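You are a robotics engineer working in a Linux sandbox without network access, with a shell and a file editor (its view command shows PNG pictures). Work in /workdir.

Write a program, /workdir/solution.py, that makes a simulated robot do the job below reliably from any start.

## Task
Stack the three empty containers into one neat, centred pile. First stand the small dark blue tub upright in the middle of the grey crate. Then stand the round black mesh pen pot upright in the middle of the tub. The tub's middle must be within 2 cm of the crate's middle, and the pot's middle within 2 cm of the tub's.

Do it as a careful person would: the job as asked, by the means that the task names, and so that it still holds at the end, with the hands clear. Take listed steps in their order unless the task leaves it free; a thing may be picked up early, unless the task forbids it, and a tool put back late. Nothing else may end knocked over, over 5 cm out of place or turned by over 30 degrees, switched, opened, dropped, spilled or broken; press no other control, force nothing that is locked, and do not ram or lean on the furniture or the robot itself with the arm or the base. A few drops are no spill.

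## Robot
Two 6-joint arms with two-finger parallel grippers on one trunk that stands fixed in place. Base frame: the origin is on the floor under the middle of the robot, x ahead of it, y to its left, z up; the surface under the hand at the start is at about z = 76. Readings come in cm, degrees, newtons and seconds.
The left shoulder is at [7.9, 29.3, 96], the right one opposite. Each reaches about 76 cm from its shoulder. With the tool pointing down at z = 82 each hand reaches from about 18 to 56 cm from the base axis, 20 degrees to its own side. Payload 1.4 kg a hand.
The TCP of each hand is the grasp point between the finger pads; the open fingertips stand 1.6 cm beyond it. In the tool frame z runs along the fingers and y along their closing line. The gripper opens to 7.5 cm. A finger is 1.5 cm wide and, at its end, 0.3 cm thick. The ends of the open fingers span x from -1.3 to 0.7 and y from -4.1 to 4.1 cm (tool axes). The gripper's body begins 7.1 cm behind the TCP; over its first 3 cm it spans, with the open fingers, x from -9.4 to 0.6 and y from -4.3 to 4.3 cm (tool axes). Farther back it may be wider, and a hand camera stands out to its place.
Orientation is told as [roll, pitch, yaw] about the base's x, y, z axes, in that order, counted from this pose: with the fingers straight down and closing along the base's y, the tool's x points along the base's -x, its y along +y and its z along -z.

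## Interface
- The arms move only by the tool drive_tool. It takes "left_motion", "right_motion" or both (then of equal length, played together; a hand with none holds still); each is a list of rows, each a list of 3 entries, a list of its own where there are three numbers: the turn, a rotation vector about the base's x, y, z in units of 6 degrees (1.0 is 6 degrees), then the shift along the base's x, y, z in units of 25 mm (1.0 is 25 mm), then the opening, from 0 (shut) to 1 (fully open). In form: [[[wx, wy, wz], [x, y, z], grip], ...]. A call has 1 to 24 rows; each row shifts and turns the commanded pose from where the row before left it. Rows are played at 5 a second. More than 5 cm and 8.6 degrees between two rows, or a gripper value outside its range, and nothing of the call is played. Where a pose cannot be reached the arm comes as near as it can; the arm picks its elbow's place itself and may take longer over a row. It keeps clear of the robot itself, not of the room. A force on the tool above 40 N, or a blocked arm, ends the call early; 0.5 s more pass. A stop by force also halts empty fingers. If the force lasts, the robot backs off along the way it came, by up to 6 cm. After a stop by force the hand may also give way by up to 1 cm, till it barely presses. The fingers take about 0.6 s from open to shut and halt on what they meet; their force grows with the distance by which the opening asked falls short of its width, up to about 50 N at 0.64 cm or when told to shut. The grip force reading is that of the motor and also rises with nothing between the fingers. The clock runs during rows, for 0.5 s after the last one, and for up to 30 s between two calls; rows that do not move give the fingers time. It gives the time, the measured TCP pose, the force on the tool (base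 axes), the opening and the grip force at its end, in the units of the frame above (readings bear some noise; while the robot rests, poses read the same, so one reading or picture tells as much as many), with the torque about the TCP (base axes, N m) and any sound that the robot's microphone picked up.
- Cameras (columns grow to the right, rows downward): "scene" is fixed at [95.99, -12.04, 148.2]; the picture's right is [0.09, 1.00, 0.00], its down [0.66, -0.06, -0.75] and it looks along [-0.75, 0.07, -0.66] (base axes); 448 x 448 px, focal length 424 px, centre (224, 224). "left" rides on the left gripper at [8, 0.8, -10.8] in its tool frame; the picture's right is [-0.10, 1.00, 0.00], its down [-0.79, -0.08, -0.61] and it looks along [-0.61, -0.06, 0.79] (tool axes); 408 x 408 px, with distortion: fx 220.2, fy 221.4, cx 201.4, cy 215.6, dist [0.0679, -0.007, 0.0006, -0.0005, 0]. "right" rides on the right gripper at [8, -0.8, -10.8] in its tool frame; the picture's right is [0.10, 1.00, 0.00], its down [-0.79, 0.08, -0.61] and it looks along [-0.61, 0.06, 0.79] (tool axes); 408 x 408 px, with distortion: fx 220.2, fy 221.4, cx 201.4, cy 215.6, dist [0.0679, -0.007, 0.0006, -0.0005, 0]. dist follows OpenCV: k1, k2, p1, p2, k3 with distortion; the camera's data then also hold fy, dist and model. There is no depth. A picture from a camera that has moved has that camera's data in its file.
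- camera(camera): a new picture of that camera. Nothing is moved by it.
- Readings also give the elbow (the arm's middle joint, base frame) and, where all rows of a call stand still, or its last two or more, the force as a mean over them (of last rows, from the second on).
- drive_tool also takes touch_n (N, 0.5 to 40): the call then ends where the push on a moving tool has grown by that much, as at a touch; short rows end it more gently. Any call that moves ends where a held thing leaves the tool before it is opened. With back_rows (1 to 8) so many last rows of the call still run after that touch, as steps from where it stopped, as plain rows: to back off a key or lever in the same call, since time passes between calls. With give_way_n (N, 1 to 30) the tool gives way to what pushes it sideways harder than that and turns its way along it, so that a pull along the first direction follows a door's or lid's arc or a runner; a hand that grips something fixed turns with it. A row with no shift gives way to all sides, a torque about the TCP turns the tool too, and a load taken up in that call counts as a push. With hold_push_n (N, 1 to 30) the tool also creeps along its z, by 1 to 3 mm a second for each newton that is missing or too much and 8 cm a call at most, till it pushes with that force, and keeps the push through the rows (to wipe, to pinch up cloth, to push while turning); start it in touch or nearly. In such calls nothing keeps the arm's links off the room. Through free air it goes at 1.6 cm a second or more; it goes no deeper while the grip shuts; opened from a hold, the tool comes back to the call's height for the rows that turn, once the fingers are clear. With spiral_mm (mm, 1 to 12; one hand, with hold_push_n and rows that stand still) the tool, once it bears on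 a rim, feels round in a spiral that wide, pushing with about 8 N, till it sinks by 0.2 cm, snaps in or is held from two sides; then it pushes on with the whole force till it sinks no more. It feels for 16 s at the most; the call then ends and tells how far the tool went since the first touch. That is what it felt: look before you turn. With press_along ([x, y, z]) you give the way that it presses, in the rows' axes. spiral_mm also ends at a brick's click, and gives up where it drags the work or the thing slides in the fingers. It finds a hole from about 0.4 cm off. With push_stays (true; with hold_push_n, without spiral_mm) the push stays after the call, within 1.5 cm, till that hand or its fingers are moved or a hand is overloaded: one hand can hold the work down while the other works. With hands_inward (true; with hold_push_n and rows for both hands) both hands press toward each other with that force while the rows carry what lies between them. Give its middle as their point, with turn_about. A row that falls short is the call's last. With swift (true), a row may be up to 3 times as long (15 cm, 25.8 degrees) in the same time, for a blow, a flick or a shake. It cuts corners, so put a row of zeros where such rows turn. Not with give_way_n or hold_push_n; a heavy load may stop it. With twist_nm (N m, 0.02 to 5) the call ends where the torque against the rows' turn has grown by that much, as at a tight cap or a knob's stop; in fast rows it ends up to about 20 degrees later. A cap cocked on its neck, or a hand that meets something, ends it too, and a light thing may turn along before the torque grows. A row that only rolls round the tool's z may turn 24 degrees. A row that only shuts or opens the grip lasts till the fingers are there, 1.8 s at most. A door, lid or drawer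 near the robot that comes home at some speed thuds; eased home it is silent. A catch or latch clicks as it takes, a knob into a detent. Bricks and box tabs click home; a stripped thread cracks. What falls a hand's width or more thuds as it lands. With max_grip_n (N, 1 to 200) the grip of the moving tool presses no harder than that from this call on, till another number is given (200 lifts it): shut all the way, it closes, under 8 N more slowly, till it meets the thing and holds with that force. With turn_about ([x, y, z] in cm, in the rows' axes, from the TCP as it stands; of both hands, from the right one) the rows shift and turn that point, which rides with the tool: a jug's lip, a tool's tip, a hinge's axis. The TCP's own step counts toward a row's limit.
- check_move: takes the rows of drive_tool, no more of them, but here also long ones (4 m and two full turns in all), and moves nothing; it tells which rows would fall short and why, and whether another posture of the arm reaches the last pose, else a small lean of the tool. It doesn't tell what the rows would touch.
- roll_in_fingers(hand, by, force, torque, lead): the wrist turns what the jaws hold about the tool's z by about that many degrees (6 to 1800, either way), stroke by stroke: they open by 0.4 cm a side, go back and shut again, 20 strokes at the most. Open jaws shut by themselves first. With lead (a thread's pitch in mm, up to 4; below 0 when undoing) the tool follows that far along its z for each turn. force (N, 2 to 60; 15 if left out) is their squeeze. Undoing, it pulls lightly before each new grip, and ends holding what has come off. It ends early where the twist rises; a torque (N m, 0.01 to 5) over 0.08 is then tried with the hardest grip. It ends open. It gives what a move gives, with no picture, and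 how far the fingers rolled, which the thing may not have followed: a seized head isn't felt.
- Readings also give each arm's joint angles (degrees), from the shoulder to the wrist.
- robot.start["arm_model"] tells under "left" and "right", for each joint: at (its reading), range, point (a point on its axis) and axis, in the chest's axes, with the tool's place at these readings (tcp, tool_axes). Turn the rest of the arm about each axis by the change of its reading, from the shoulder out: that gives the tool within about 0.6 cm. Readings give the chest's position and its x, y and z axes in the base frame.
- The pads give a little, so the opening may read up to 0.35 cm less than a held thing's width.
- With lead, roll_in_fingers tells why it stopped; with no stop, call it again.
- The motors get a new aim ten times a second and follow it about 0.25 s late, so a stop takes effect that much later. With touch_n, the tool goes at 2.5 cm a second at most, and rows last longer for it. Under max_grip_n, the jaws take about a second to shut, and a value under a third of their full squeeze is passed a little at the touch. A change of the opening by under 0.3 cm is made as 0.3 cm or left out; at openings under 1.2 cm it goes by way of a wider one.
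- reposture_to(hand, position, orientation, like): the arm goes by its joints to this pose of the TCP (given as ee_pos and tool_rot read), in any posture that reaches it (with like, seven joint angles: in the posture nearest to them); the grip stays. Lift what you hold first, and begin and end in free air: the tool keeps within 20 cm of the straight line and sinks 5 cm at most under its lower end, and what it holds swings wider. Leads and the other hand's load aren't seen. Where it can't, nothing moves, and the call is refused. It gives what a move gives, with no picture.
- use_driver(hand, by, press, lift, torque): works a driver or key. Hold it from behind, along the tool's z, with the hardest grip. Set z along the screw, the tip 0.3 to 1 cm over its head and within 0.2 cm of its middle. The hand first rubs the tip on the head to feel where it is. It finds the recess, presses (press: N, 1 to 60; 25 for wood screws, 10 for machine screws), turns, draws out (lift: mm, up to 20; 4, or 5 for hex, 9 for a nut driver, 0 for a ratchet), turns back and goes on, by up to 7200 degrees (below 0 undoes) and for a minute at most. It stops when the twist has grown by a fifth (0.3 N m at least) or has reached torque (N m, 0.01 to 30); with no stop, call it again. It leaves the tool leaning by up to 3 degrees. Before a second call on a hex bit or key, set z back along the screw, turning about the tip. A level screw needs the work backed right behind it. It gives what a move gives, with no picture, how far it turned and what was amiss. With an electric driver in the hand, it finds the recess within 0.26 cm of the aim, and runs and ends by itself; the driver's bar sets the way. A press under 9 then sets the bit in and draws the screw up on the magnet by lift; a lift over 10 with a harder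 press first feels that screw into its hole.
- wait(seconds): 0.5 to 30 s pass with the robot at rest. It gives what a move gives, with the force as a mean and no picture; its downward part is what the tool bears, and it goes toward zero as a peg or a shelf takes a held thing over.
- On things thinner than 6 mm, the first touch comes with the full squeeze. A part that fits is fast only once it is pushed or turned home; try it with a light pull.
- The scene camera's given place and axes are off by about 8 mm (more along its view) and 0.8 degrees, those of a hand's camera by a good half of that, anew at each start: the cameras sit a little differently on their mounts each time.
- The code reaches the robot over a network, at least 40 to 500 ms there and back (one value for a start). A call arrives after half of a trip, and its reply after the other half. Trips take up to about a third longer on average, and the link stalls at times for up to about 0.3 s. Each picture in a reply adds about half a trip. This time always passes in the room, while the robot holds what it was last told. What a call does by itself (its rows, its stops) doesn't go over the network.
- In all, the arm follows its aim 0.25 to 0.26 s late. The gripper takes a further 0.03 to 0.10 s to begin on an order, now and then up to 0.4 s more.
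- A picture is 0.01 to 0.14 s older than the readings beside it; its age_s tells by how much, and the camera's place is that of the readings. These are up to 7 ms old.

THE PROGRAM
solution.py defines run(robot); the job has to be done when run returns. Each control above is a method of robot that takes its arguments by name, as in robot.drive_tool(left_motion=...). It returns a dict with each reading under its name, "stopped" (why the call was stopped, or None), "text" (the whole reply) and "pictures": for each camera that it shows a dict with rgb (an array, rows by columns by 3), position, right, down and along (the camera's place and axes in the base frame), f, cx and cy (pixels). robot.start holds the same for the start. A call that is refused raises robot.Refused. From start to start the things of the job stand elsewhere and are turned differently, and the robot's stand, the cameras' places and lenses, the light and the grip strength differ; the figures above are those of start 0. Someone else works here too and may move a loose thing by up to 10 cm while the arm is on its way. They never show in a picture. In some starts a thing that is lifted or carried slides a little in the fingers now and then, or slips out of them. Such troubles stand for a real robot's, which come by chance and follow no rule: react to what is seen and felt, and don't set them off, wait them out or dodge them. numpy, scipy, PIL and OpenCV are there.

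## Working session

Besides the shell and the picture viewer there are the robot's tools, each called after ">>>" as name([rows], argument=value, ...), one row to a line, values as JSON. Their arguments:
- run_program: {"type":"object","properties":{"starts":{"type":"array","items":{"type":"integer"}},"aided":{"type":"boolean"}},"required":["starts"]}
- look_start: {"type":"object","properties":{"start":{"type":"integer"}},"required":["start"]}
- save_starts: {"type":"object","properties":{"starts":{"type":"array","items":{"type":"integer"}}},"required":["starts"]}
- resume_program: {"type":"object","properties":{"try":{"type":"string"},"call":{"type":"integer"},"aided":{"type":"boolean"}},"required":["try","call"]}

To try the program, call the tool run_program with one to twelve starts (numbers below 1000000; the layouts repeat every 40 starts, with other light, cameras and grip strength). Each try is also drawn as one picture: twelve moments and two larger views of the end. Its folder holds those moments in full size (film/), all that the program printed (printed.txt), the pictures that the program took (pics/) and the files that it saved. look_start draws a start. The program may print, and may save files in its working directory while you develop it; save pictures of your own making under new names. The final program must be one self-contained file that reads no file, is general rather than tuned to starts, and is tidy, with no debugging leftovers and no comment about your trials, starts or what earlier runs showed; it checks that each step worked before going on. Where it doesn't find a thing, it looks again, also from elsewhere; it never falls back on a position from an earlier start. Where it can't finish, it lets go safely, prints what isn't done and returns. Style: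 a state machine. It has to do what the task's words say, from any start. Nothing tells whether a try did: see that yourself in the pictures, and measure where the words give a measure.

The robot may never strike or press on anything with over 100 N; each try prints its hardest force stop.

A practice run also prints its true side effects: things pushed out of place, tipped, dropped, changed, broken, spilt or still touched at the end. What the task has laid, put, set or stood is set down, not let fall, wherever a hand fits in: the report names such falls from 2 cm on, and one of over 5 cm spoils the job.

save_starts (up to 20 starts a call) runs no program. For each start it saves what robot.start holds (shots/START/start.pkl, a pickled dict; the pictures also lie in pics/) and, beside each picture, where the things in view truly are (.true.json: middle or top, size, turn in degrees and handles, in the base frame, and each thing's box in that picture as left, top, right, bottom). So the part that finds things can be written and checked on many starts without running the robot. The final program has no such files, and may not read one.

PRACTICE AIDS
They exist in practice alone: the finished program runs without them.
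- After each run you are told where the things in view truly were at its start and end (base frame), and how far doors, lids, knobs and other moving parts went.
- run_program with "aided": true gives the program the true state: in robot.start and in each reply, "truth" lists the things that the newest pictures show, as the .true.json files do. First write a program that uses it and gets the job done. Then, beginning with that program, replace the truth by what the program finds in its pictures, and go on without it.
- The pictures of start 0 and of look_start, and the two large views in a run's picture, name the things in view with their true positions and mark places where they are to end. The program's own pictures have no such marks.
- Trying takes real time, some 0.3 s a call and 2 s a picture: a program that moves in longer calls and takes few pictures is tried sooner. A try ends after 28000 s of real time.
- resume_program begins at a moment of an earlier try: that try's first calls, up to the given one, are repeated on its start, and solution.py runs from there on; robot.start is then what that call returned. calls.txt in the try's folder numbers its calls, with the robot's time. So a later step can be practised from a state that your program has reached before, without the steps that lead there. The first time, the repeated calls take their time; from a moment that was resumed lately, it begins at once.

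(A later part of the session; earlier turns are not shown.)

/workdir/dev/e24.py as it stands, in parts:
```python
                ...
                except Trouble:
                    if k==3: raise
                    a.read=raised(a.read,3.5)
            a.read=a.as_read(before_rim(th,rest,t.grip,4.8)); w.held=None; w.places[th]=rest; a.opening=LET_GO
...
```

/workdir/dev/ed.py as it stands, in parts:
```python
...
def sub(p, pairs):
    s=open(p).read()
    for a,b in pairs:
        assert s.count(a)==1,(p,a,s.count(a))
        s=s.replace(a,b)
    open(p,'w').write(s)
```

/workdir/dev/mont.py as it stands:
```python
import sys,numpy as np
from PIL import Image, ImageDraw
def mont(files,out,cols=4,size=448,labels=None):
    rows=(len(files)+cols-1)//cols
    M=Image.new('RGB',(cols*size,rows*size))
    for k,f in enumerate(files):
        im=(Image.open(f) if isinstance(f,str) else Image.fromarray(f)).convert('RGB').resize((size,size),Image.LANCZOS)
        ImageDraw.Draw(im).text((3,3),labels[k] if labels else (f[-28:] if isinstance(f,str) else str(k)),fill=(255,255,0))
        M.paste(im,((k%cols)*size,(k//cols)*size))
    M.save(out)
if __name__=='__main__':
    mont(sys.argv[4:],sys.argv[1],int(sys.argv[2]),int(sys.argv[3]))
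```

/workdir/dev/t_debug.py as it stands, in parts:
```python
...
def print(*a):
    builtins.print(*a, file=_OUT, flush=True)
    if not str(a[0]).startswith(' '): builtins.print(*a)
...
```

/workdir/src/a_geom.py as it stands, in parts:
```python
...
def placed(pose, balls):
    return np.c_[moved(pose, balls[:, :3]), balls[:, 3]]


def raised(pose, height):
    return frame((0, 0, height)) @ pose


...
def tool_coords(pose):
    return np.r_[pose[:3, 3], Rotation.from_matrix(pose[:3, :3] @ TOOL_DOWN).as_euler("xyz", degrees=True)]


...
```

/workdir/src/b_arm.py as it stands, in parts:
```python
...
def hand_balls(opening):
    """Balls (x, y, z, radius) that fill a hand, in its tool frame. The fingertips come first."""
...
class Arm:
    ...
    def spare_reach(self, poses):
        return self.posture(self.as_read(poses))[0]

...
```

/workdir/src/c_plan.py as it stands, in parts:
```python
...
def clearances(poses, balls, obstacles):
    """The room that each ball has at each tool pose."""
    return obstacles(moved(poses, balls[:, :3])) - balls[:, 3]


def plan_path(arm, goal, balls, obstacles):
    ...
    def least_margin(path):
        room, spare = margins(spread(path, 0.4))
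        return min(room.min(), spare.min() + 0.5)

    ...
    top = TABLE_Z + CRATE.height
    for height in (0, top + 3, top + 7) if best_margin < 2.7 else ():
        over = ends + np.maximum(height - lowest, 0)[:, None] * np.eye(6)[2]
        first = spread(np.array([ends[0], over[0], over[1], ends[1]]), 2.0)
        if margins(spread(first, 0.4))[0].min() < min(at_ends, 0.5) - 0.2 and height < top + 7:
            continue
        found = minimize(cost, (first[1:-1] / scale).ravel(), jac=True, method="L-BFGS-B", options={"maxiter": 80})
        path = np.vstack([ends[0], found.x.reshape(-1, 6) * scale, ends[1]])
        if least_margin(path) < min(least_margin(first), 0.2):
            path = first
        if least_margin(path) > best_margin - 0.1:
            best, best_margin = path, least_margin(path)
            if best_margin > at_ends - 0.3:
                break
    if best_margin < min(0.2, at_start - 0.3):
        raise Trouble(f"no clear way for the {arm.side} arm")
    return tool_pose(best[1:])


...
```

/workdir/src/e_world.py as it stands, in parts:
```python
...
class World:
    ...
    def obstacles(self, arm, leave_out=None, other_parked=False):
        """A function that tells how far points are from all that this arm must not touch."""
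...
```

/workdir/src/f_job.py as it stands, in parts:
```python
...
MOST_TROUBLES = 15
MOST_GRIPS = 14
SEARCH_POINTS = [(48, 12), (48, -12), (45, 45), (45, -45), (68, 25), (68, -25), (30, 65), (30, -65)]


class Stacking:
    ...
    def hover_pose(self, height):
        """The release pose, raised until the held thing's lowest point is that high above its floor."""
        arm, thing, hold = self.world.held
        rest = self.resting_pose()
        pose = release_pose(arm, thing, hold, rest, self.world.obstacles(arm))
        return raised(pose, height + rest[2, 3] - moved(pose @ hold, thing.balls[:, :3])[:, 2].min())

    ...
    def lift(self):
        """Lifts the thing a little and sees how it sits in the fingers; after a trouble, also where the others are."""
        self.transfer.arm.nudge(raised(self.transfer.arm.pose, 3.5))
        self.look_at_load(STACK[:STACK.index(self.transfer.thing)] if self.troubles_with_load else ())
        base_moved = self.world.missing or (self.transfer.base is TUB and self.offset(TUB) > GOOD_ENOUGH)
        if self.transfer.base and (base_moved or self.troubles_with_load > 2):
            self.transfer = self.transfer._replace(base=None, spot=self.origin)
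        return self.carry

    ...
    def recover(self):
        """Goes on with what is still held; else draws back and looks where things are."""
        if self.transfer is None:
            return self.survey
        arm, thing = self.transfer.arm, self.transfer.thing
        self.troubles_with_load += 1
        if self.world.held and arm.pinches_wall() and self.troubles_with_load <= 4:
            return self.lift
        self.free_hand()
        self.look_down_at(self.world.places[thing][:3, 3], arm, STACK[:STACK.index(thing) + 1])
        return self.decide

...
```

```bash
cd /workdir && export OMP_NUM_THREADS=1 OPENBLAS_NUM_THREADS=1 && python3 - <<'EOF'
s=open('dev/e24.py').read()
s=s.replace("                    if k==3: raise\n","""                    if k==0:
                        hb=hand_balls(.5); pb=placed(w.held[2],th.balls); ob=w.obstacles(a); g=J.hover_pose(3)
                        up=np.array([raised(a.pose,h) for h in range(0,16,2)])
                        print(x,y,p0,a.side,tool_coords(a.pose)[3:],'\\n hand',clearances(up,hb,ob).min(-1),'\\n pot ',clearances(up,pb,ob).min(-1),'\\n spare',a.spare_reach(up),'goal',clearances(g[None],np.vstack([hb,pb]),ob).min(),a.spare_reach(g[None]))
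                    if k==3: raise
""")
open('/tmp/e25.py','w').write("import sys; sys.path.insert(0,'dev')\n"+s)
EOF
timeout 500 python3 /tmp/e25.py 3 25 | head -48
```

```text
57 -7 [ -9.93 -13.41] right [  0.00 -25.00 -90.00] 
 hand [2.81 3.92 4.19 4.27 5.00 6.26 7.82 9.54] 
 pot  [0.20 0.20 0.20 0.20 0.20 0.20 0.20 1.71] 
 spare [ 2.61  1.15 -0.47 -2.35 -4.81 -8.17 -8.80 -9.41] goal 1.7136593322063587 [2.21]
57 -7 [ -9.06 -13.82] right [  0.00 -25.00 -90.00] 
 hand [2.95 3.78 3.78 3.86 4.65 5.99 7.60 9.36] 
 pot  [1.08 0.96 1.07 1.01 1.08 1.08 1.08 2.01] 
 spare [ 3.04  1.54 -0.11 -1.99 -4.36 -8.33 -8.95 -9.54] goal 1.7136593322063587 [2.06]
42 8 [ -7.60 -13.72] left [ 0.00  0.00 20.00] 
 hand [2.79 3.25 3.29 3.30 3.67 4.82 6.37 8.12] 
 pot  [0.39 0.21 0.33 0.44 1.42 1.42 1.42 2.21] 
 spare [ 5.51  4.76  3.46  1.89  0.16 -1.81 -4.32 -8.31] goal 1.7136593322063587 [7.76]
47 3 [ -9.09 -14.34] left [  0.00 -30.00 -90.00] 
 hand [3.04 3.04 3.04 3.17 4.13 5.62 7.34 9.07] 
 pot  [0.80 0.80 0.80 0.80 0.80 0.80 0.80 1.88] 
 spare [ 4.07  3.38  2.62  1.79  0.89 -0.06 -1.08 -2.16] goal 1.5773626373626368 [9.99]
52 -7 [-9.75 12.88] right [  0.00 -40.00 110.00] 
 hand [2.69 2.69 2.69 2.73 3.56 5.01 6.56 8.30] 
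 pot  [0.39 0.39 0.39 0.39 0.39 0.39 0.39 1.74] 
 spare [ 1.56  0.93  0.23 -0.54 -1.37 -2.27 -3.22 -4.24] goal 1.5773626373626368 [10.35]
52 -2 [ -9.66 -14.75] right [  0.00 -10.00 100.00] 
 hand [2.62 2.89 3.25 3.60 3.96 5.04 6.54 8.25] 
 pot  [0.38 0.38 0.38 0.38 0.38 0.38 0.38 1.74] 
 spare [ 7.27  6.10  4.65  3.14  1.52 -0.24 -2.23 -4.71] goal 1.7136593322063587 [1.20]
pot crate ok after 1 more lifts 1
pot crate ok after 2 more lifts 3
pot crate ok after 3 more lifts 2
```

```bash
cd /workdir && export OMP_NUM_THREADS=1 OPENBLAS_NUM_THREADS=1 && PYTHONPATH=dev python3 - <<'EOF'
from ed import sub
sub('src/c_plan.py',[
("""        if least_margin(path) < min(least_margin(first), 0.2):
            path = first
""","")])
sub('src/f_job.py',[
("MOST_GRIPS = 14\n","MOST_GRIPS = 14\nMOST_RETRIES = 3  # with a load; then it is put back where it came from\n"),
("self.troubles_with_load > 2):","self.troubles_with_load > MOST_RETRIES):"),
("self.troubles_with_load <= 4:","self.troubles_with_load <= MOST_RETRIES + 2:"),
])
EOF
cat src/*.py > solution.py && python3 -c "import ast;ast.parse(open('solution.py').read())" && diff solution_v7_22of22.py solution.py; python3 -m pyflakes solution.py 2>&1 | head
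```

```text
308a309
>         self.failed_picks = []  # tool poses at which it set out to take something and did not get it
456c457,458
<     """A smooth path of tool poses to the goal that keeps clear and in reach."""
---
>     """A smooth path of tool poses that keeps clear and in reach, to the goal or, just out of reach, to a slight lean of it."""
>     goal = frame(goal[:3, 3], arm.eased(arm.as_read(goal))[:3, :3] @ arm.twist)
565a568
>         failures = sum(np.linalg.norm((picks[usable] - pick) * (5, 5, 5, 1), axis=(1, 2)) < 3 for pick in arm.failed_picks)
570c573
<             merits = np.minimum(margins, 2.2) + 0.2 * margins - costs[usable] - cost - 0.1 * swing
---
>             merits = np.minimum(margins, 2.2) + 0.2 * margins - costs[usable] - cost - 0.1 * swing - 0.3 * failures
1043a1047
> MOST_RETRIES = 3  # with a load; then it is put back where it came from
1066a1071,1072
>                 if state in (self.approach, self.grasp):
>                     self.transfer.arm.failed_picks.append(self.world.places[self.transfer.thing] @ self.transfer.grip)
1285c1291
<         if self.transfer.base and (base_moved or self.troubles_with_load > 2):
---
>         if self.transfer.base and (base_moved or self.troubles_with_load > MOST_RETRIES):
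1359c1365
<         if self.world.held and arm.pinches_wall() and self.troubles_with_load <= 4:
---
>         if self.world.held and arm.pinches_wall() and self.troubles_with_load <= MOST_RETRIES + 2:
python3.13: No module named pyflakes
```

>>> run_program(starts=[1072,1073,1074,1075,1076,1077,1078,1079,1080,1081,1082,1083])

```text
start 1072: the program ran to its end; ended at 309 s after 159 calls; force stops 0; side effects: none; picture: runs/038_start1072/film.png
truly, at the start (base frame, cm): small plastic tub middle [44.0, 24.0, 80.5], turned 0.0 degrees; crate top [47.0, -7.0, 77.2], turned -90.0 degrees; pen pot middle [38.0, -37.0, 80.9], turned -90.0 degrees; small plastic tub top [44.0, 24.0, 76.3], turned 0.0 degrees; hand-out crate middle [47.0, -7.0, 84.5], turned -90.0 degrees; wet wipe pack middle [33.4, 73.8, 78.5], turned -40.0 degrees; travel wipe sachet middle [35.3, 78.8, 81.5], turned -78.0 degrees; wet wipe pack middle [50.2, 75.9, 83.6], turned -7.0 degrees; wet wipe pack middle [41.4, 80.9, 78.5], turned -37.0 degrees
truly, at the end (base frame, cm): small plastic tub middle [47.0, -7.3, 81.7], turned -91.0 degrees; pen pot middle [47.3, -7.0, 82.4], turned -80.0 degrees; hand-out crate middle [47.0, -7.0, 84.5], turned -90.0 degrees; packing card middle [50.0, -46.0, 76.0], turned -86.0 degrees
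truly, parts that move: kitchen scale tare button slides from 0 (shut) to 2 (open) mm: -0 at the start, -0 to -0 on the way, -0 at the end
Done: the tub is 0.3 cm off the crate's middle, the pot 0.5 cm off the tub's.

start 1073: the program ran to its end; ended at 283 s after 114 calls; force stops 0; side effects: none; picture: runs/038_start1073/film.png
truly, at the start (base frame, cm): small plastic tub middle [49.0, 24.0, 80.5], turned 0.0 degrees; crate top [52.0, -7.0, 77.2], turned -90.0 degrees; pen pot middle [43.0, -37.0, 80.9], turned -90.0 degrees; small plastic tub top [49.0, 24.0, 76.3], turned 0.0 degrees; hand-out crate middle [52.0, -7.0, 84.5], turned -90.0 degrees; wet wipe pack middle [38.4, 73.8, 78.5], turned -40.0 degrees; travel wipe sachet middle [40.3, 78.8, 81.5], turned -78.0 degrees; wet wipe pack middle [55.2, 75.9, 83.6], turned -7.0 degrees; wet wipe pack middle [46.4, 80.9, 78.5], turned -37.0 degrees; packing card middle [55.0, -46.0, 76.0], turned -86.0 degrees; wet wipe pack middle [64.2, 81.5, 87.6], turned -88.0 degrees
truly, at the end (base frame, cm): small plastic tub middle [51.9, -7.0, 81.7], turned -90.0 degrees; pen pot middle [52.0, -7.0, 82.4], turned -73.0 degrees; hand-out crate middle [52.0, -7.0, 84.5], turned -90.0 degrees; packing card middle [55.0, -46.0, 76.0], turned -86.0 degrees
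Done: the tub is 0.1 cm off the crate's middle, the pot 0.0 cm off the tub's.

start 1074: the program ran to its end; ended at 195 s after 85 calls; force stops 0; side effects: none; picture: runs/038_start1074/film.png
truly, at the start (base frame, cm): small plastic tub middle [44.0, 34.0, 80.5], turned 0.0 degrees; pen pot middle [38.0, -27.0, 80.9], turned -90.0 degrees; small plastic tub top [44.0, 34.0, 76.3], turned 0.0 degrees; hand-out crate middle [47.0, 3.0, 84.5], turned -90.0 degrees; wet wipe pack middle [33.4, 83.8, 78.5], turned -40.0 degrees
truly, at the end (base frame, cm): small plastic tub middle [47.1, 3.1, 81.7], turned 0.0 degrees; pen pot middle [47.0, 2.9, 82.4], turned -90.0 degrees; packing card middle [50.0, -36.0, 76.0], turned -86.0 degrees; rubber stamp middle [44.0, -55.0, 79.9], turned -80.0 degrees; hand-out crate middle [47.0, 3.0, 84.5], turned -90.0 degrees
Done: the tub is 0.2 cm off the crate's middle, the pot 0.8 cm off the tub's.

start 1075: the program ran to its end; ended at 193 s after 81 calls; force stops 0; side effects: none; picture: runs/038_start1075/film.png
truly, at the start (base frame, cm): small plastic tub middle [39.0, 24.0, 80.5], turned 0.0 degrees; crate top [42.0, -7.0, 77.2], turned -90.0 degrees; pen pot middle [33.0, -37.0, 80.9], turned -90.0 degrees; small plastic tub top [39.0, 24.0, 76.3], turned 0.0 degrees; hand-out crate middle [42.0, -7.0, 84.5], turned -90.0 degrees; packing card middle [45.0, -46.0, 76.0], turned -86.0 degrees
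truly, at the end (base frame, cm): small plastic tub middle [42.0, -7.1, 81.7], turned 0.0 degrees; crate top [42.0, -7.0, 77.2], turned -90.0 degrees; pen pot middle [41.8, -7.1, 82.4], turned -88.0 degrees; small plastic tub top [42.0, -7.1, 77.5], turned 0.0 degrees; packing card middle [45.0, -46.0, 76.0], turned -86.0 degrees; hand-out crate middle [42.0, -7.0, 84.5], turned -90.0 degrees; rubber stamp middle [39.0, -65.0, 79.9], turned -80.0 degrees
Done: the tub is 0.1 cm off the crate's middle, the pot 0.1 cm off the tub's.

start 1076: the program ran to its end; ended at 281 s after 109 calls; force stops 0; side effects: none; picture: runs/038_start1076/film.png
truly, at the start (base frame, cm): small plastic tub middle [44.0, 29.0, 80.5], turned 0.0 degrees; crate top [47.0, -2.0, 77.2], turned -90.0 degrees; pen pot middle [38.0, -32.0, 80.9], turned -90.0 degrees; small plastic tub top [44.0, 29.0, 76.3], turned 0.0 degrees; hand-out crate middle [47.0, -2.0, 84.5], turned -90.0 degrees; wet wipe pack middle [33.4, 78.8, 78.5], turned -40.0 degrees; travel wipe sachet middle [35.3, 83.8, 81.5], turned -78.0 degrees; wet wipe pack middle [50.2, 80.9, 83.6], turned -7.0 degrees; wet wipe pack middle [41.4, 85.9, 78.5], turned -37.0 degrees; packing card middle [50.0, -41.0, 76.0], turned -86.0 degrees; wet wipe pack middle [60.8, 76.2, 78.5], turned -4.0 degrees; wet wipe pack middle [59.2, 86.5, 87.6], turned -88.0 degrees
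truly, at the end (base frame, cm): small plastic tub middle [46.9, -2.2, 81.7], turned 0.0 degrees; pen pot middle [47.1, -2.0, 82.4], turned -90.0 degrees; packing card middle [50.0, -41.0, 76.0], turned -86.0 degrees; rubber stamp middle [44.0, -60.0, 79.9], turned -80.0 degrees; hand-out crate middle [47.0, -2.0, 84.5], turned -90.0 degrees
carry: the left arm stopped in row 7 (left hand): the held thing left the tool; the commanded pose is now the measured one
Done: the tub is 0.1 cm off the crate's middle, the pot 0.3 cm off the tub's.

start 1077: the program ran to its end; ended at 245 s after 90 calls; force stops 0; side effects: none; picture: runs/038_start1077/film.png
truly, at the start (base frame, cm): small plastic tub middle [39.0, 39.0, 80.5], turned 0.0 degrees; crate top [42.0, 8.0, 77.2], turned -90.0 degrees; pen pot middle [33.0, -22.0, 80.9], turned -90.0 degrees; small plastic tub top [39.0, 39.0, 76.3], turned 0.0 degrees; packing card middle [45.0, -31.0, 76.0], turned -86.0 degrees; hand-out crate middle [42.0, 8.0, 84.5], turned -90.0 degrees; rubber stamp middle [39.0, -50.0, 79.9], turned -80.0 degrees; ink pad middle [57.0, -49.0, 76.8], turned -95.0 degrees; filled-in packing slip middle [62.5, -32.0, 76.2], its own corners [[59.5, -25.2, 76.0], [58.0, -37.8, 76.0], [65.5, -38.8, 76.0], [67.0, -26.2, 76.0]], 100% lying open
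truly, at the end (base frame, cm): small plastic tub middle [41.7, 7.8, 81.7], turned -90.0 degrees; crate top [42.0, 8.0, 77.2], turned -90.0 degrees; pen pot middle [41.3, 7.7, 82.4], turned -92.0 degrees; small plastic tub top [41.7, 7.8, 77.5], turned -90.0 degrees; packing card middle [45.0, -31.0, 76.0], turned -86.0 degrees; rubber stamp middle [39.0, -50.0, 79.9], turned -80.0 degrees; hand-out crate middle [42.0, 8.0, 84.5], turned -90.0 degrees; ink pad middle [57.0, -49.0, 76.8], turned -95.0 degrees
truly, parts that move: kitchen scale tare button slides from 0 (shut) to 2 (open) mm: -0 at the start, -0 to -0 on the way, -0 at the end
Done: the tub is 0.4 cm off the crate's middle, the pot 0.2 cm off the tub's.

start 1078: the program ran to its end; ended at 203 s after 91 calls; force stops 0; side effects: none; picture: runs/038_start1078/film.png
truly, at the start (base frame, cm): small plastic tub middle [44.0, 39.0, 80.5], turned 0.0 degrees; pen pot middle [38.0, -22.0, 80.9], turned -90.0 degrees; small plastic tub top [44.0, 39.0, 76.3], turned 0.0 degrees; hand-out crate middle [47.0, 8.0, 84.5], turned -90.0 degrees; packing card middle [50.0, -31.0, 76.0], turned -86.0 degrees; wet wipe pack middle [33.4, 88.8, 78.5], turned -40.0 degrees
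truly, at the end (base frame, cm): small plastic tub middle [47.3, 7.7, 81.7], turned -90.0 degrees; pen pot middle [47.5, 7.8, 82.4], turned -91.0 degrees; rubber stamp middle [44.0, -50.0, 79.9], turned -80.0 degrees; packing card middle [50.0, -31.0, 76.0], turned -86.0 degrees; hand-out crate middle [47.0, 8.0, 84.5], turned -90.0 degrees
truly, parts that move: kitchen scale tare button slides from 0 (shut) to 2 (open) mm: -0 at the start, -0 to -0 on the way, -0 at the end
Done: the tub is 0.5 cm off the crate's middle, the pot 0.7 cm off the tub's.

start 1079: the program ran to its end; ended at 222 s after 85 calls; force stops 0; side effects: none; picture: runs/038_start1079/film.png
truly, at the start (base frame, cm): small plastic tub middle [44.0, 34.0, 80.5], turned 0.0 degrees; crate top [47.0, 3.0, 77.2], turned -90.0 degrees; pen pot middle [38.0, -27.0, 80.9], turned -90.0 degrees; small plastic tub top [44.0, 34.0, 76.3], turned 0.0 degrees; hand-out crate middle [47.0, 3.0, 84.5], turned -90.0 degrees; packing card middle [50.0, -36.0, 76.0], turned -86.0 degrees
truly, at the end (base frame, cm): small plastic tub middle [46.7, 2.9, 81.7], turned -91.0 degrees; pen pot middle [47.2, 3.3, 82.4], turned -93.0 degrees; packing card middle [50.0, -36.0, 76.0], turned -86.0 degrees; rubber stamp middle [44.0, -55.0, 79.9], turned -80.0 degrees; hand-out crate middle [47.0, 3.0, 84.5], turned -90.0 degrees
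truly, parts that move: kitchen scale tare button slides from 0 (shut) to 2 (open) mm: -0 at the start, -0 to -0 on the way, -0 at the end
Done: the tub is 0.3 cm off the crate's middle, the pot 0.8 cm off the tub's.

start 1080: the program ran to its end; ended at 212 s after 91 calls; force stops 0; side effects: none; picture: runs/038_start1080/film.png
truly, at the start (base frame, cm): small plastic tub middle [39.0, 24.0, 80.5], turned 0.0 degrees; crate top [42.0, -7.0, 77.2], turned -90.0 degrees; pen pot middle [33.0, -37.0, 80.9], turned -90.0 degrees; small plastic tub top [39.0, 24.0, 76.3], turned 0.0 degrees; hand-out crate middle [42.0, -7.0, 84.5], turned -90.0 degrees; packing card middle [45.0, -46.0, 76.0], turned -86.0 degrees
truly, at the end (base frame, cm): small plastic tub middle [42.1, -7.3, 81.7], turned -90.0 degrees; crate top [42.0, -7.0, 77.2], turned -90.0 degrees; pen pot middle [42.2, -7.1, 82.4], turned -92.0 degrees; small plastic tub top [42.1, -7.3, 77.5], turned -90.0 degrees; packing card middle [45.0, -46.0, 76.0], turned -86.0 degrees; hand-out crate middle [42.0, -7.0, 84.5], turned -90.0 degrees; rubber stamp middle [39.0, -65.0, 79.9], turned -80.0 degrees
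truly, parts that move: kitchen scale tare button slides from 0 (shut) to 2 (open) mm: -0 at the start, -0 to -0 on the way, -0 at the end
Done: the tub is 0.3 cm off the crate's middle, the pot 0.2 cm off the tub's.

start 1081: the program ran to its end; ended at 189 s after 82 calls; force stops 0; side effects: none; picture: runs/038_start1081/film.png
truly, at the start (base frame, cm): small plastic tub middle [39.0, 29.0, 80.5], turned 0.0 degrees; crate top [42.0, -2.0, 77.2], turned -90.0 degrees; pen pot middle [33.0, -32.0, 80.9], turned -90.0 degrees; small plastic tub top [39.0, 29.0, 76.3], turned 0.0 degrees; hand-out crate middle [42.0, -2.0, 84.5], turned -90.0 degrees; packing card middle [45.0, -41.0, 76.0], turned -86.0 degrees
truly, at the end (base frame, cm): small plastic tub middle [41.7, -2.1, 81.7], turned -90.0 degrees; crate top [42.0, -2.0, 77.2], turned -90.0 degrees; pen pot middle [42.0, -1.8, 82.4], turned -92.0 degrees; small plastic tub top [41.7, -2.1, 77.5], turned -90.0 degrees; packing card middle [45.0, -41.0, 76.0], turned -86.0 degrees; rubber stamp middle [39.0, -60.0, 79.9], turned -80.0 degrees; hand-out crate middle [42.0, -2.0, 84.5], turned -90.0 degrees
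truly, parts that move: kitchen scale tare button slides from 0 (shut) to 2 (open) mm: -0 at the start, -0 to -0 on the way, -0 at the end
Done: the tub is 0.2 cm off the crate's middle, the pot 0.4 cm off the tub's.

start 1082: the program ran to its end; ended at 229 s after 111 calls; force stops 0; side effects: none; picture: runs/038_start1082/film.png
truly, at the start (base frame, cm): small plastic tub middle [49.0, 29.0, 80.5], turned 0.0 degrees; pen pot middle [43.0, -32.0, 80.9], turned -90.0 degrees; small plastic tub top [49.0, 29.0, 76.3], turned 0.0 degrees; hand-out crate middle [52.0, -2.0, 84.5], turned -90.0 degrees; wet wipe pack middle [38.4, 78.8, 78.5], turned -40.0 degrees; travel wipe sachet middle [40.3, 83.8, 81.5], turned -78.0 degrees
truly, at the end (base frame, cm): small plastic tub middle [51.9, -2.1, 81.7], turned -90.0 degrees; pen pot middle [52.5, -1.8, 82.4], turned -73.0 degrees; packing card middle [55.0, -41.0, 76.0], turned -86.0 degrees
truly, parts that move: kitchen scale tare button slides from 0 (shut) to 2 (open) mm: -0 at the start, -0 to -0 on the way, -0 at the end
Done: the tub is 0.3 cm off the crate's middle, the pot 0.7 cm off the tub's.

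start 1083: the program ran to its end; ended at 755 s after 386 calls; force stops 0; side effects: none; picture: runs/038_start1083/film.png
truly, at the start (base frame, cm): small plastic tub middle [44.0, 24.0, 80.5], turned 0.0 degrees; crate top [47.0, -7.0, 77.2], turned -90.0 degrees; pen pot middle [38.0, -37.0, 80.9], turned -90.0 degrees; small plastic tub top [44.0, 24.0, 76.3], turned 0.0 degrees; hand-out crate middle [47.0, -7.0, 84.5], turned -90.0 degrees; packing card middle [50.0, -46.0, 76.0], turned -86.0 degrees
truly, at the end (base frame, cm): small plastic tub middle [47.3, -6.9, 81.7], turned -90.0 degrees; crate top [47.0, -7.0, 77.2], turned -90.0 degrees; pen pot middle [39.1, -40.0, 80.9], turned -101.0 degrees; small plastic tub top [47.3, -6.9, 77.5], turned -90.0 degrees; packing card middle [50.0, -46.0, 76.0], turned -86.0 degrees; hand-out crate middle [47.0, -7.0, 84.5], turned -90.0 degrees
truly, parts that move: kitchen scale tare button slides from 0 (shut) to 2 (open) mm: -0 at the start, -0 to -0 on the way, -0 at the end
carry: the pot is not in the fingers
lift: the pot is not in the fingers
lift: the pot is not in the fingers
lift: the pot is not in the fingers
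lift: the pot is not in the fingers
lift: the pot is not in the fingers
carry: the tub is not where it was
grasp: the tub is not between the fingers
grasp: the tub is not between the fingers
grasp: the tub is not between the fingers
grasp: the tub is not between the fingers
grasp: the tub is not between the fingers
grasp: the tub is not between the fingers
grasp: the tub is not between the fingers
grasp: the tub is not between the fingers
Not done: the pot is not seen standing in the middle of the tub.
```

View /workdir/runs/038_start1083/film.png

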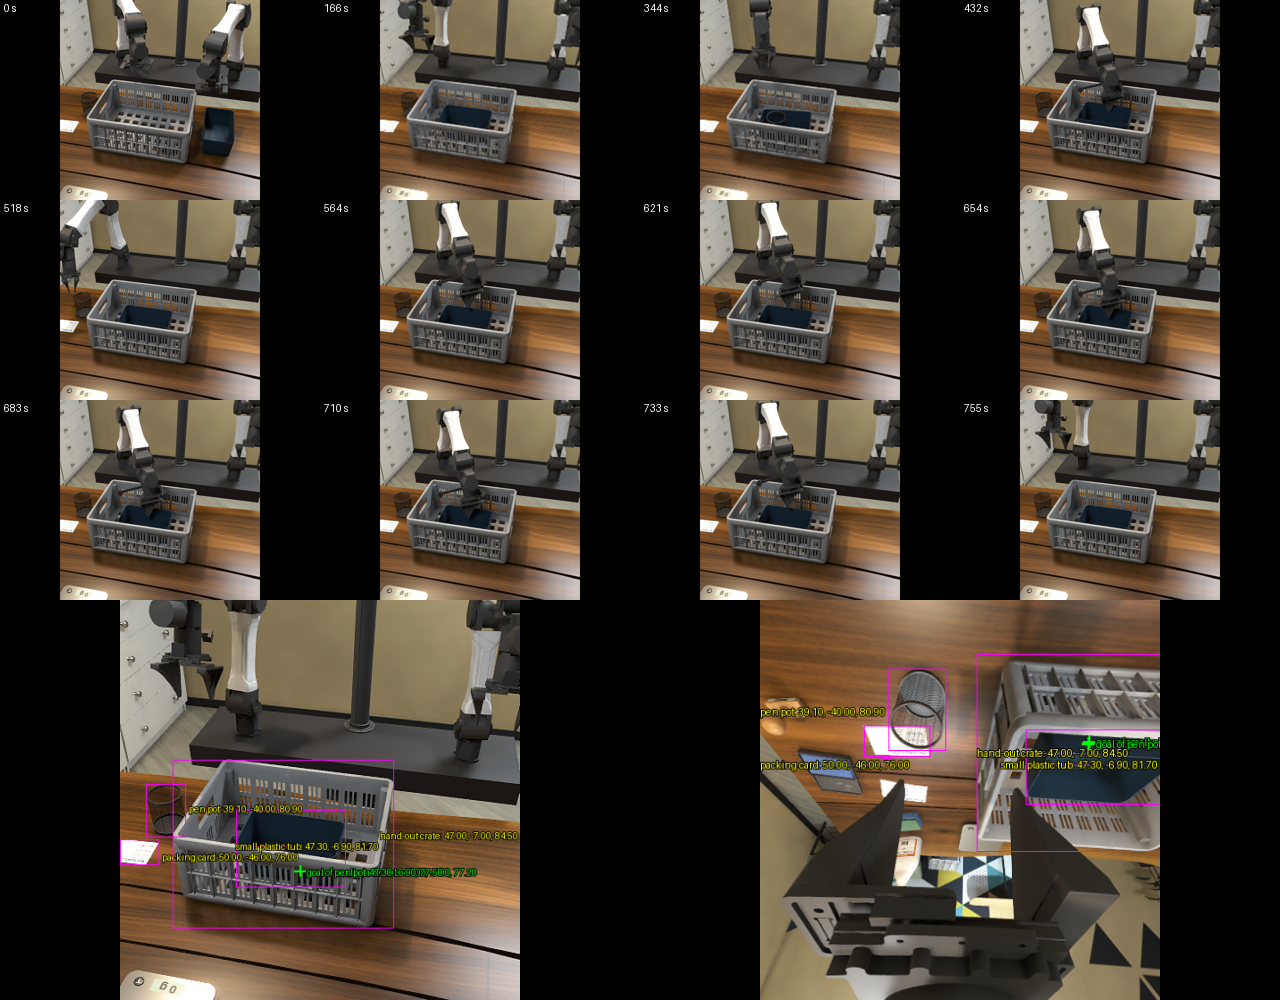

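```bash
cd /workdir && cp solution.py solution_v8_11of12.py && mkdir -p src_v8 && cp src/*.py src_v8/ && ls runs/038_start1083/pics | grep png | tr '\n' ' '; echo; cat runs/038_start1083/calls.txt | sed -n 1,150p | awk '{printf "%s:%s:%s ", $1,$2,substr($4,1,1)}'
```

```text
000_left.png 000_right.png 000_scene.png 004_left.png 005_right.png 006_scene.png 007_left.png 008_right.png 012_scene.png 013_left.png 017_scene.png 018_left.png 021_scene.png 022_left.png 028_scene.png 029_left.png 031_scene.png 032_left.png 037_scene.png 038_left.png 043_scene.png 044_left.png 050_scene.png 051_left.png 055_scene.png 056_left.png 059_scene.png 060_left.png 063_scene.png 064_left.png 068_scene.png 069_left.png 073_scene.png 074_left.png 077_scene.png 078_left.png 082_scene.png 083_left.png 092_scene.png 093_left.png 098_scene.png 099_right.png 102_scene.png 103_right.png 105_scene.png 106_right.png 112_scene.png 113_right.png 117_scene.png 118_right.png 120_scene.png 121_right.png 124_scene.png 125_right.png 127_scene.png 128_right.png 130_scene.png 131_right.png 133_scene.png 134_right.png 145_scene.png 146_right.png 150_scene.png 151_left.png 155_scene.png 156_right.png 160_scene.png 161_right.png 164_scene.png 165_right.png 168_scene.png 169_right.png 173_scene.png 174_right.png 176_scene.png 177_right.png 181_scene.png 182_right.png 185_scene.png 186_right.png 188_scene.png 189_right.png 194_scene.png 195_right.png 199_scene.png 200_right.png 201_scene.png 202_right.png 206_scene.png 207_right.png 209_scene.png 210_right.png 215_scene.png 216_right.png 218_scene.png 219_right.png 221_scene.png 222_right.png 229_scene.png 230_right.png 233_scene.png 234_right.png 237_scene.png 238_right.png 240_scene.png 241_right.png 244_scene.png 245_right.png 248_scene.png 249_right.png 251_scene.png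 252_right.png 255_scene.png 256_right.png 260_scene.png 261_right.png 269_scene.png 270_right.png 274_scene.png 275_right.png 278_scene.png 279_right.png 281_scene.png 282_right.png 287_scene.png 288_right.png 291_scene.png 292_right.png 296_scene.png 297_right.png 299_scene.png 300_right.png 305_scene.png 306_right.png 309_scene.png 310_right.png 312_scene.png 313_right.png 315_scene.png 316_right.png 321_scene.png 322_right.png 325_scene.png 326_right.png 328_scene.png 329_right.png 331_scene.png 332_right.png 337_scene.png 338_right.png 341_scene.png 342_right.png 344_scene.png 345_right.png 347_scene.png 348_right.png 353_scene.png 354_right.png 357_scene.png 358_right.png 362_scene.png 363_right.png 365_scene.png 366_right.png 371_scene.png 372_right.png 375_scene.png 376_right.png 378_scene.png 379_right.png 381_scene.png 382_right.png 387_scene.png 388_right.png 391_scene.png 392_right.png 396_scene.png 397_right.png 399_scene.png 400_right.png 405_scene.png 406_right.png 408_scene.png 
1:3.1:d 2:5.9:d 3:6.0:c 4:6.6:c 5:7.1:c 6:7.3:c 7:7.5:c 8:38.9:d 9:41.7:d 10:41.7:c 11:41.9:c 12:46.1:d 13:46.9:d 14:47.0:c 15:47.2:c 16:53.4:d 17:53.5:c 18:53.6:c 19:56.2:d 20:57.0:d 21:58.4:d 22:59.8:d 23:59.8:c 24:60.0:c 25:64.6:d 26:64.7:c 27:64.8:c 28:69.0:d 29:69.8:d 30:70.6:d 31:70.7:c 32:70.8:c 33:74.7:d 34:75.7:d 35:76.7:d 36:76.7:c 37:76.9:c 38:81.5:d 39:82.5:d 40:83.8:d 41:85.6:d 42:85.7:c 43:85.9:c 44:91.3:d 45:93.3:d 46:93.3:c 47:93.5:c 48:96.7:d 49:97.5:d 50:97.6:c 51:97.7:c 52:103.3:d 53:103.4:c 54:103.6:c 55:108.0:d 56:109.4:d 57:109.4:c 58:109.6:c 59:120.2:d 60:121.4:d 61:121.5:c 62:121.6:c 63:133.7:d 64:133.8:c 65:133.9:c 66:137.5:d 67:138.3:d 68:139.1:d 69:139.2:c 70:139.3:c 71:142.9:d 72:143.8:d 73:145.2:d 74:147.2:d 75:148.2:d 76:151.2:d 77:152.8:d 78:152.9:c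 79:153.0:c 80:165.8:d 81:167.2:d 82:169.8:d 83:169.8:c 84:170.0:c 85:173.8:d 86:174.6:d 87:174.7:c 88:174.8:c 89:179.9:d 90:180.0:c 91:180.1:c 92:182.7:d 93:183.4:d 94:184.3:d 95:185.7:d 96:187.0:d 97:187.1:c 98:187.3:c 99:196.1:d 100:198.7:d 101:198.8:c 102:198.9:c 103:206.7:d 104:206.8:c 105:206.9:c 106:218.5:d 107:218.6:c 108:218.7:c 109:229.5:d 110:229.6:c 111:229.7:c 112:241.0:d 113:241.0:c 114:241.2:c 115:249.6:d 116:249.7:c 117:249.9:c 118:265.4:d 119:270.8:d 120:273.0:d 121:274.3:d 122:275.9:d 123:276.9:d 124:279.7:d 125:281.3:d 126:281.3:c 127:281.5:c 128:301.5:d 129:304.1:d 130:304.1:c 131:304.3:c 132:320.5:d 133:323.2:d 134:323.3:c 135:323.4:c 136:343.6:d 137:346.8:d 138:346.8:c 139:347.0:c 140:349.4:d 141:350.1:d 142:350.2:c 143:350.4:c 144:352.9:d 145:353.8:d 146:353.9:c 147:354.0:c 148:356.0:d 149:356.8:d 150:357.5:d 
```

```bash
cd /workdir/runs/038_start1083/pics && python3 /workdir/dev/mont.py /tmp/m1.png 4 380 099_right.png 103_right.png 106_right.png 113_right.png 118_right.png 121_right.png 125_right.png 134_right.png 117_scene.png 146_right.png 189_right.png 207_right.png
```

```text
(no output)
```

View /tmp/m1.png

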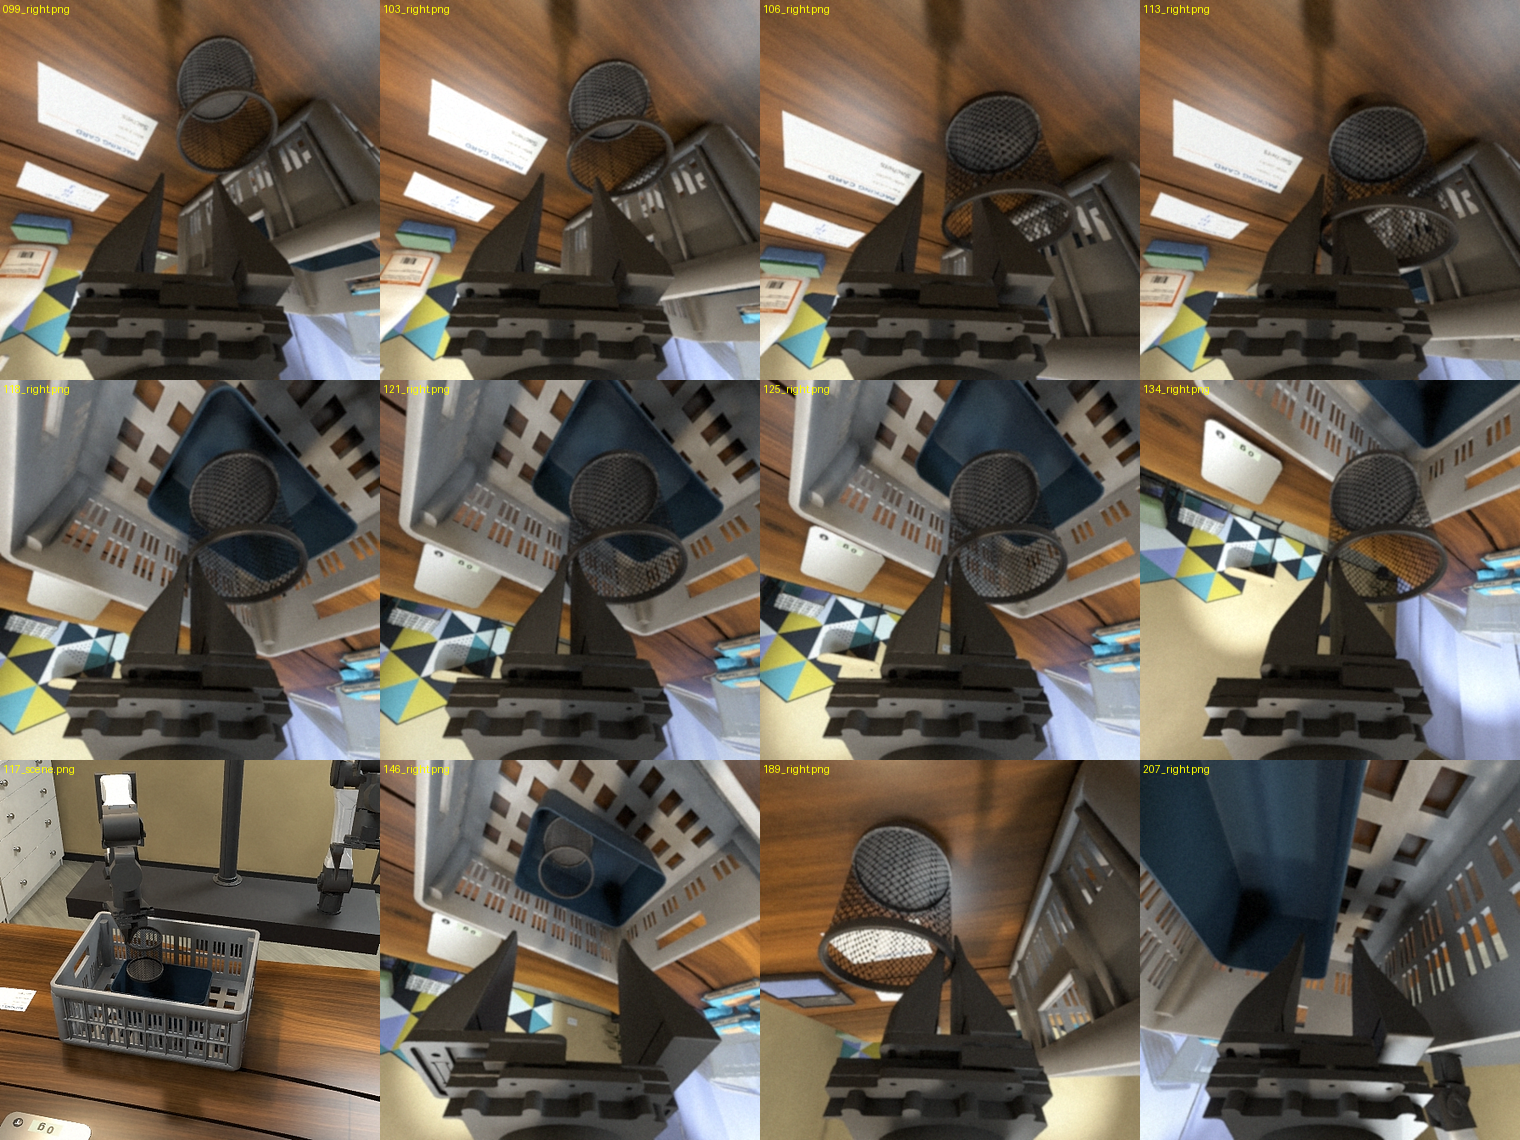

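>>> save_starts(starts=[1083])

```text
shots/1083: start.pkl, pics/000_scene.true.json, pics/000_right.true.json, pics/000_left.true.json
```

```bash
cd /workdir && cat runs/038_start1083/pics/118_right.json; echo; cat dev/rect.py | head -20; cat dev/data.py
```

```text
{"position": [39.21, -19.49, 106.14], "right": [-0.6025, 0.7927, -0.0928], "down": [0.4126, 0.4089, 0.814], "along": [0.6833, 0.4522, -0.5734], "f": 220.2, "cx": 201.4, "cy": 215.6, "fy": 221.4, "dist": [0.0679, -0.007, 0.0006, -0.0005, 0], "model": "radial", "age_s": 0.029}
import pickle,json,numpy as np,cv2,sys
sys.path.insert(0,'dev')
from mont import mont
def load(i):
    d=pickle.load(open(f'shots/{i}/start.pkl','rb')); t=json.load(open(f'shots/{i}/pics/000_scene.true.json'))['things']
    g={x['name']:x for x in t if 'centre' in x}
    return d,{'crate':g['hand-out crate'],'tub':g['small plastic tub'],'pot':g['pen pot']}
def rect(p,c,z,half,n=640):
    s=np.linspace(-half,half,n); Y,X=np.meshgrid(s,s)
    P=np.stack([X+c[0],Y+c[1],X*0+z],-1)-p['position']
    x,y,w=P@p['right'],P@p['down'],P@p['along']
    im=cv2.remap(p['rgb'],(p['f']*x/w+p['cx']-.5).astype('f4'),(p['f']*y/w+p['cy']-.5).astype('f4'),cv2.INTER_CUBIC)
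    for k in range(-int(half),int(half)+1):
        u=int((k+half)/2/half*(n-1)); L=14 if k%5==0 else 6
        cv2.line(im,(u,n//2-L),(u,n//2+L),(255,0,0),1); cv2.line(im,(n//2-L,u),(n//2+L,u),(255,0,0),1)
    return im
if __name__=='__main__':
    d,t=load(8); p=d['pictures']['scene']
    mont([rect(p,t['crate']['centre'],93,23),rect(p,t['crate']['centre'],77.2,23),rect(p,t['tub']['centre'],85.1,13),rect(p,t['tub']['centre'],76.3,13)],'pics/m3.png',2,640)
import pickle,glob,numpy as np
NM={'hand-out crate':'crate','small plastic tub':'tub','pen pot':'pot'}
def looks(folder):
    """yield (tag, cam, pic, truth dict, last readings)"""
    log=pickle.load(open(folder+'/log.pkl','rb')); last=log[0][2]; out=[]
    for name,k,o in log:
        if 'left_ee_pos' in o: last=o
        if name=='camera':
            tr={NM[t['name']]:t for t in o.get('truth',[]) if 'centre' in t and t['name'] in NM}
            out.append((k['tag'],k['camera'],o['pictures'][k['camera']],tr,last))
    return log[0][2],out
RUNS=sorted(glob.glob('runs/00[45]_*'))
```

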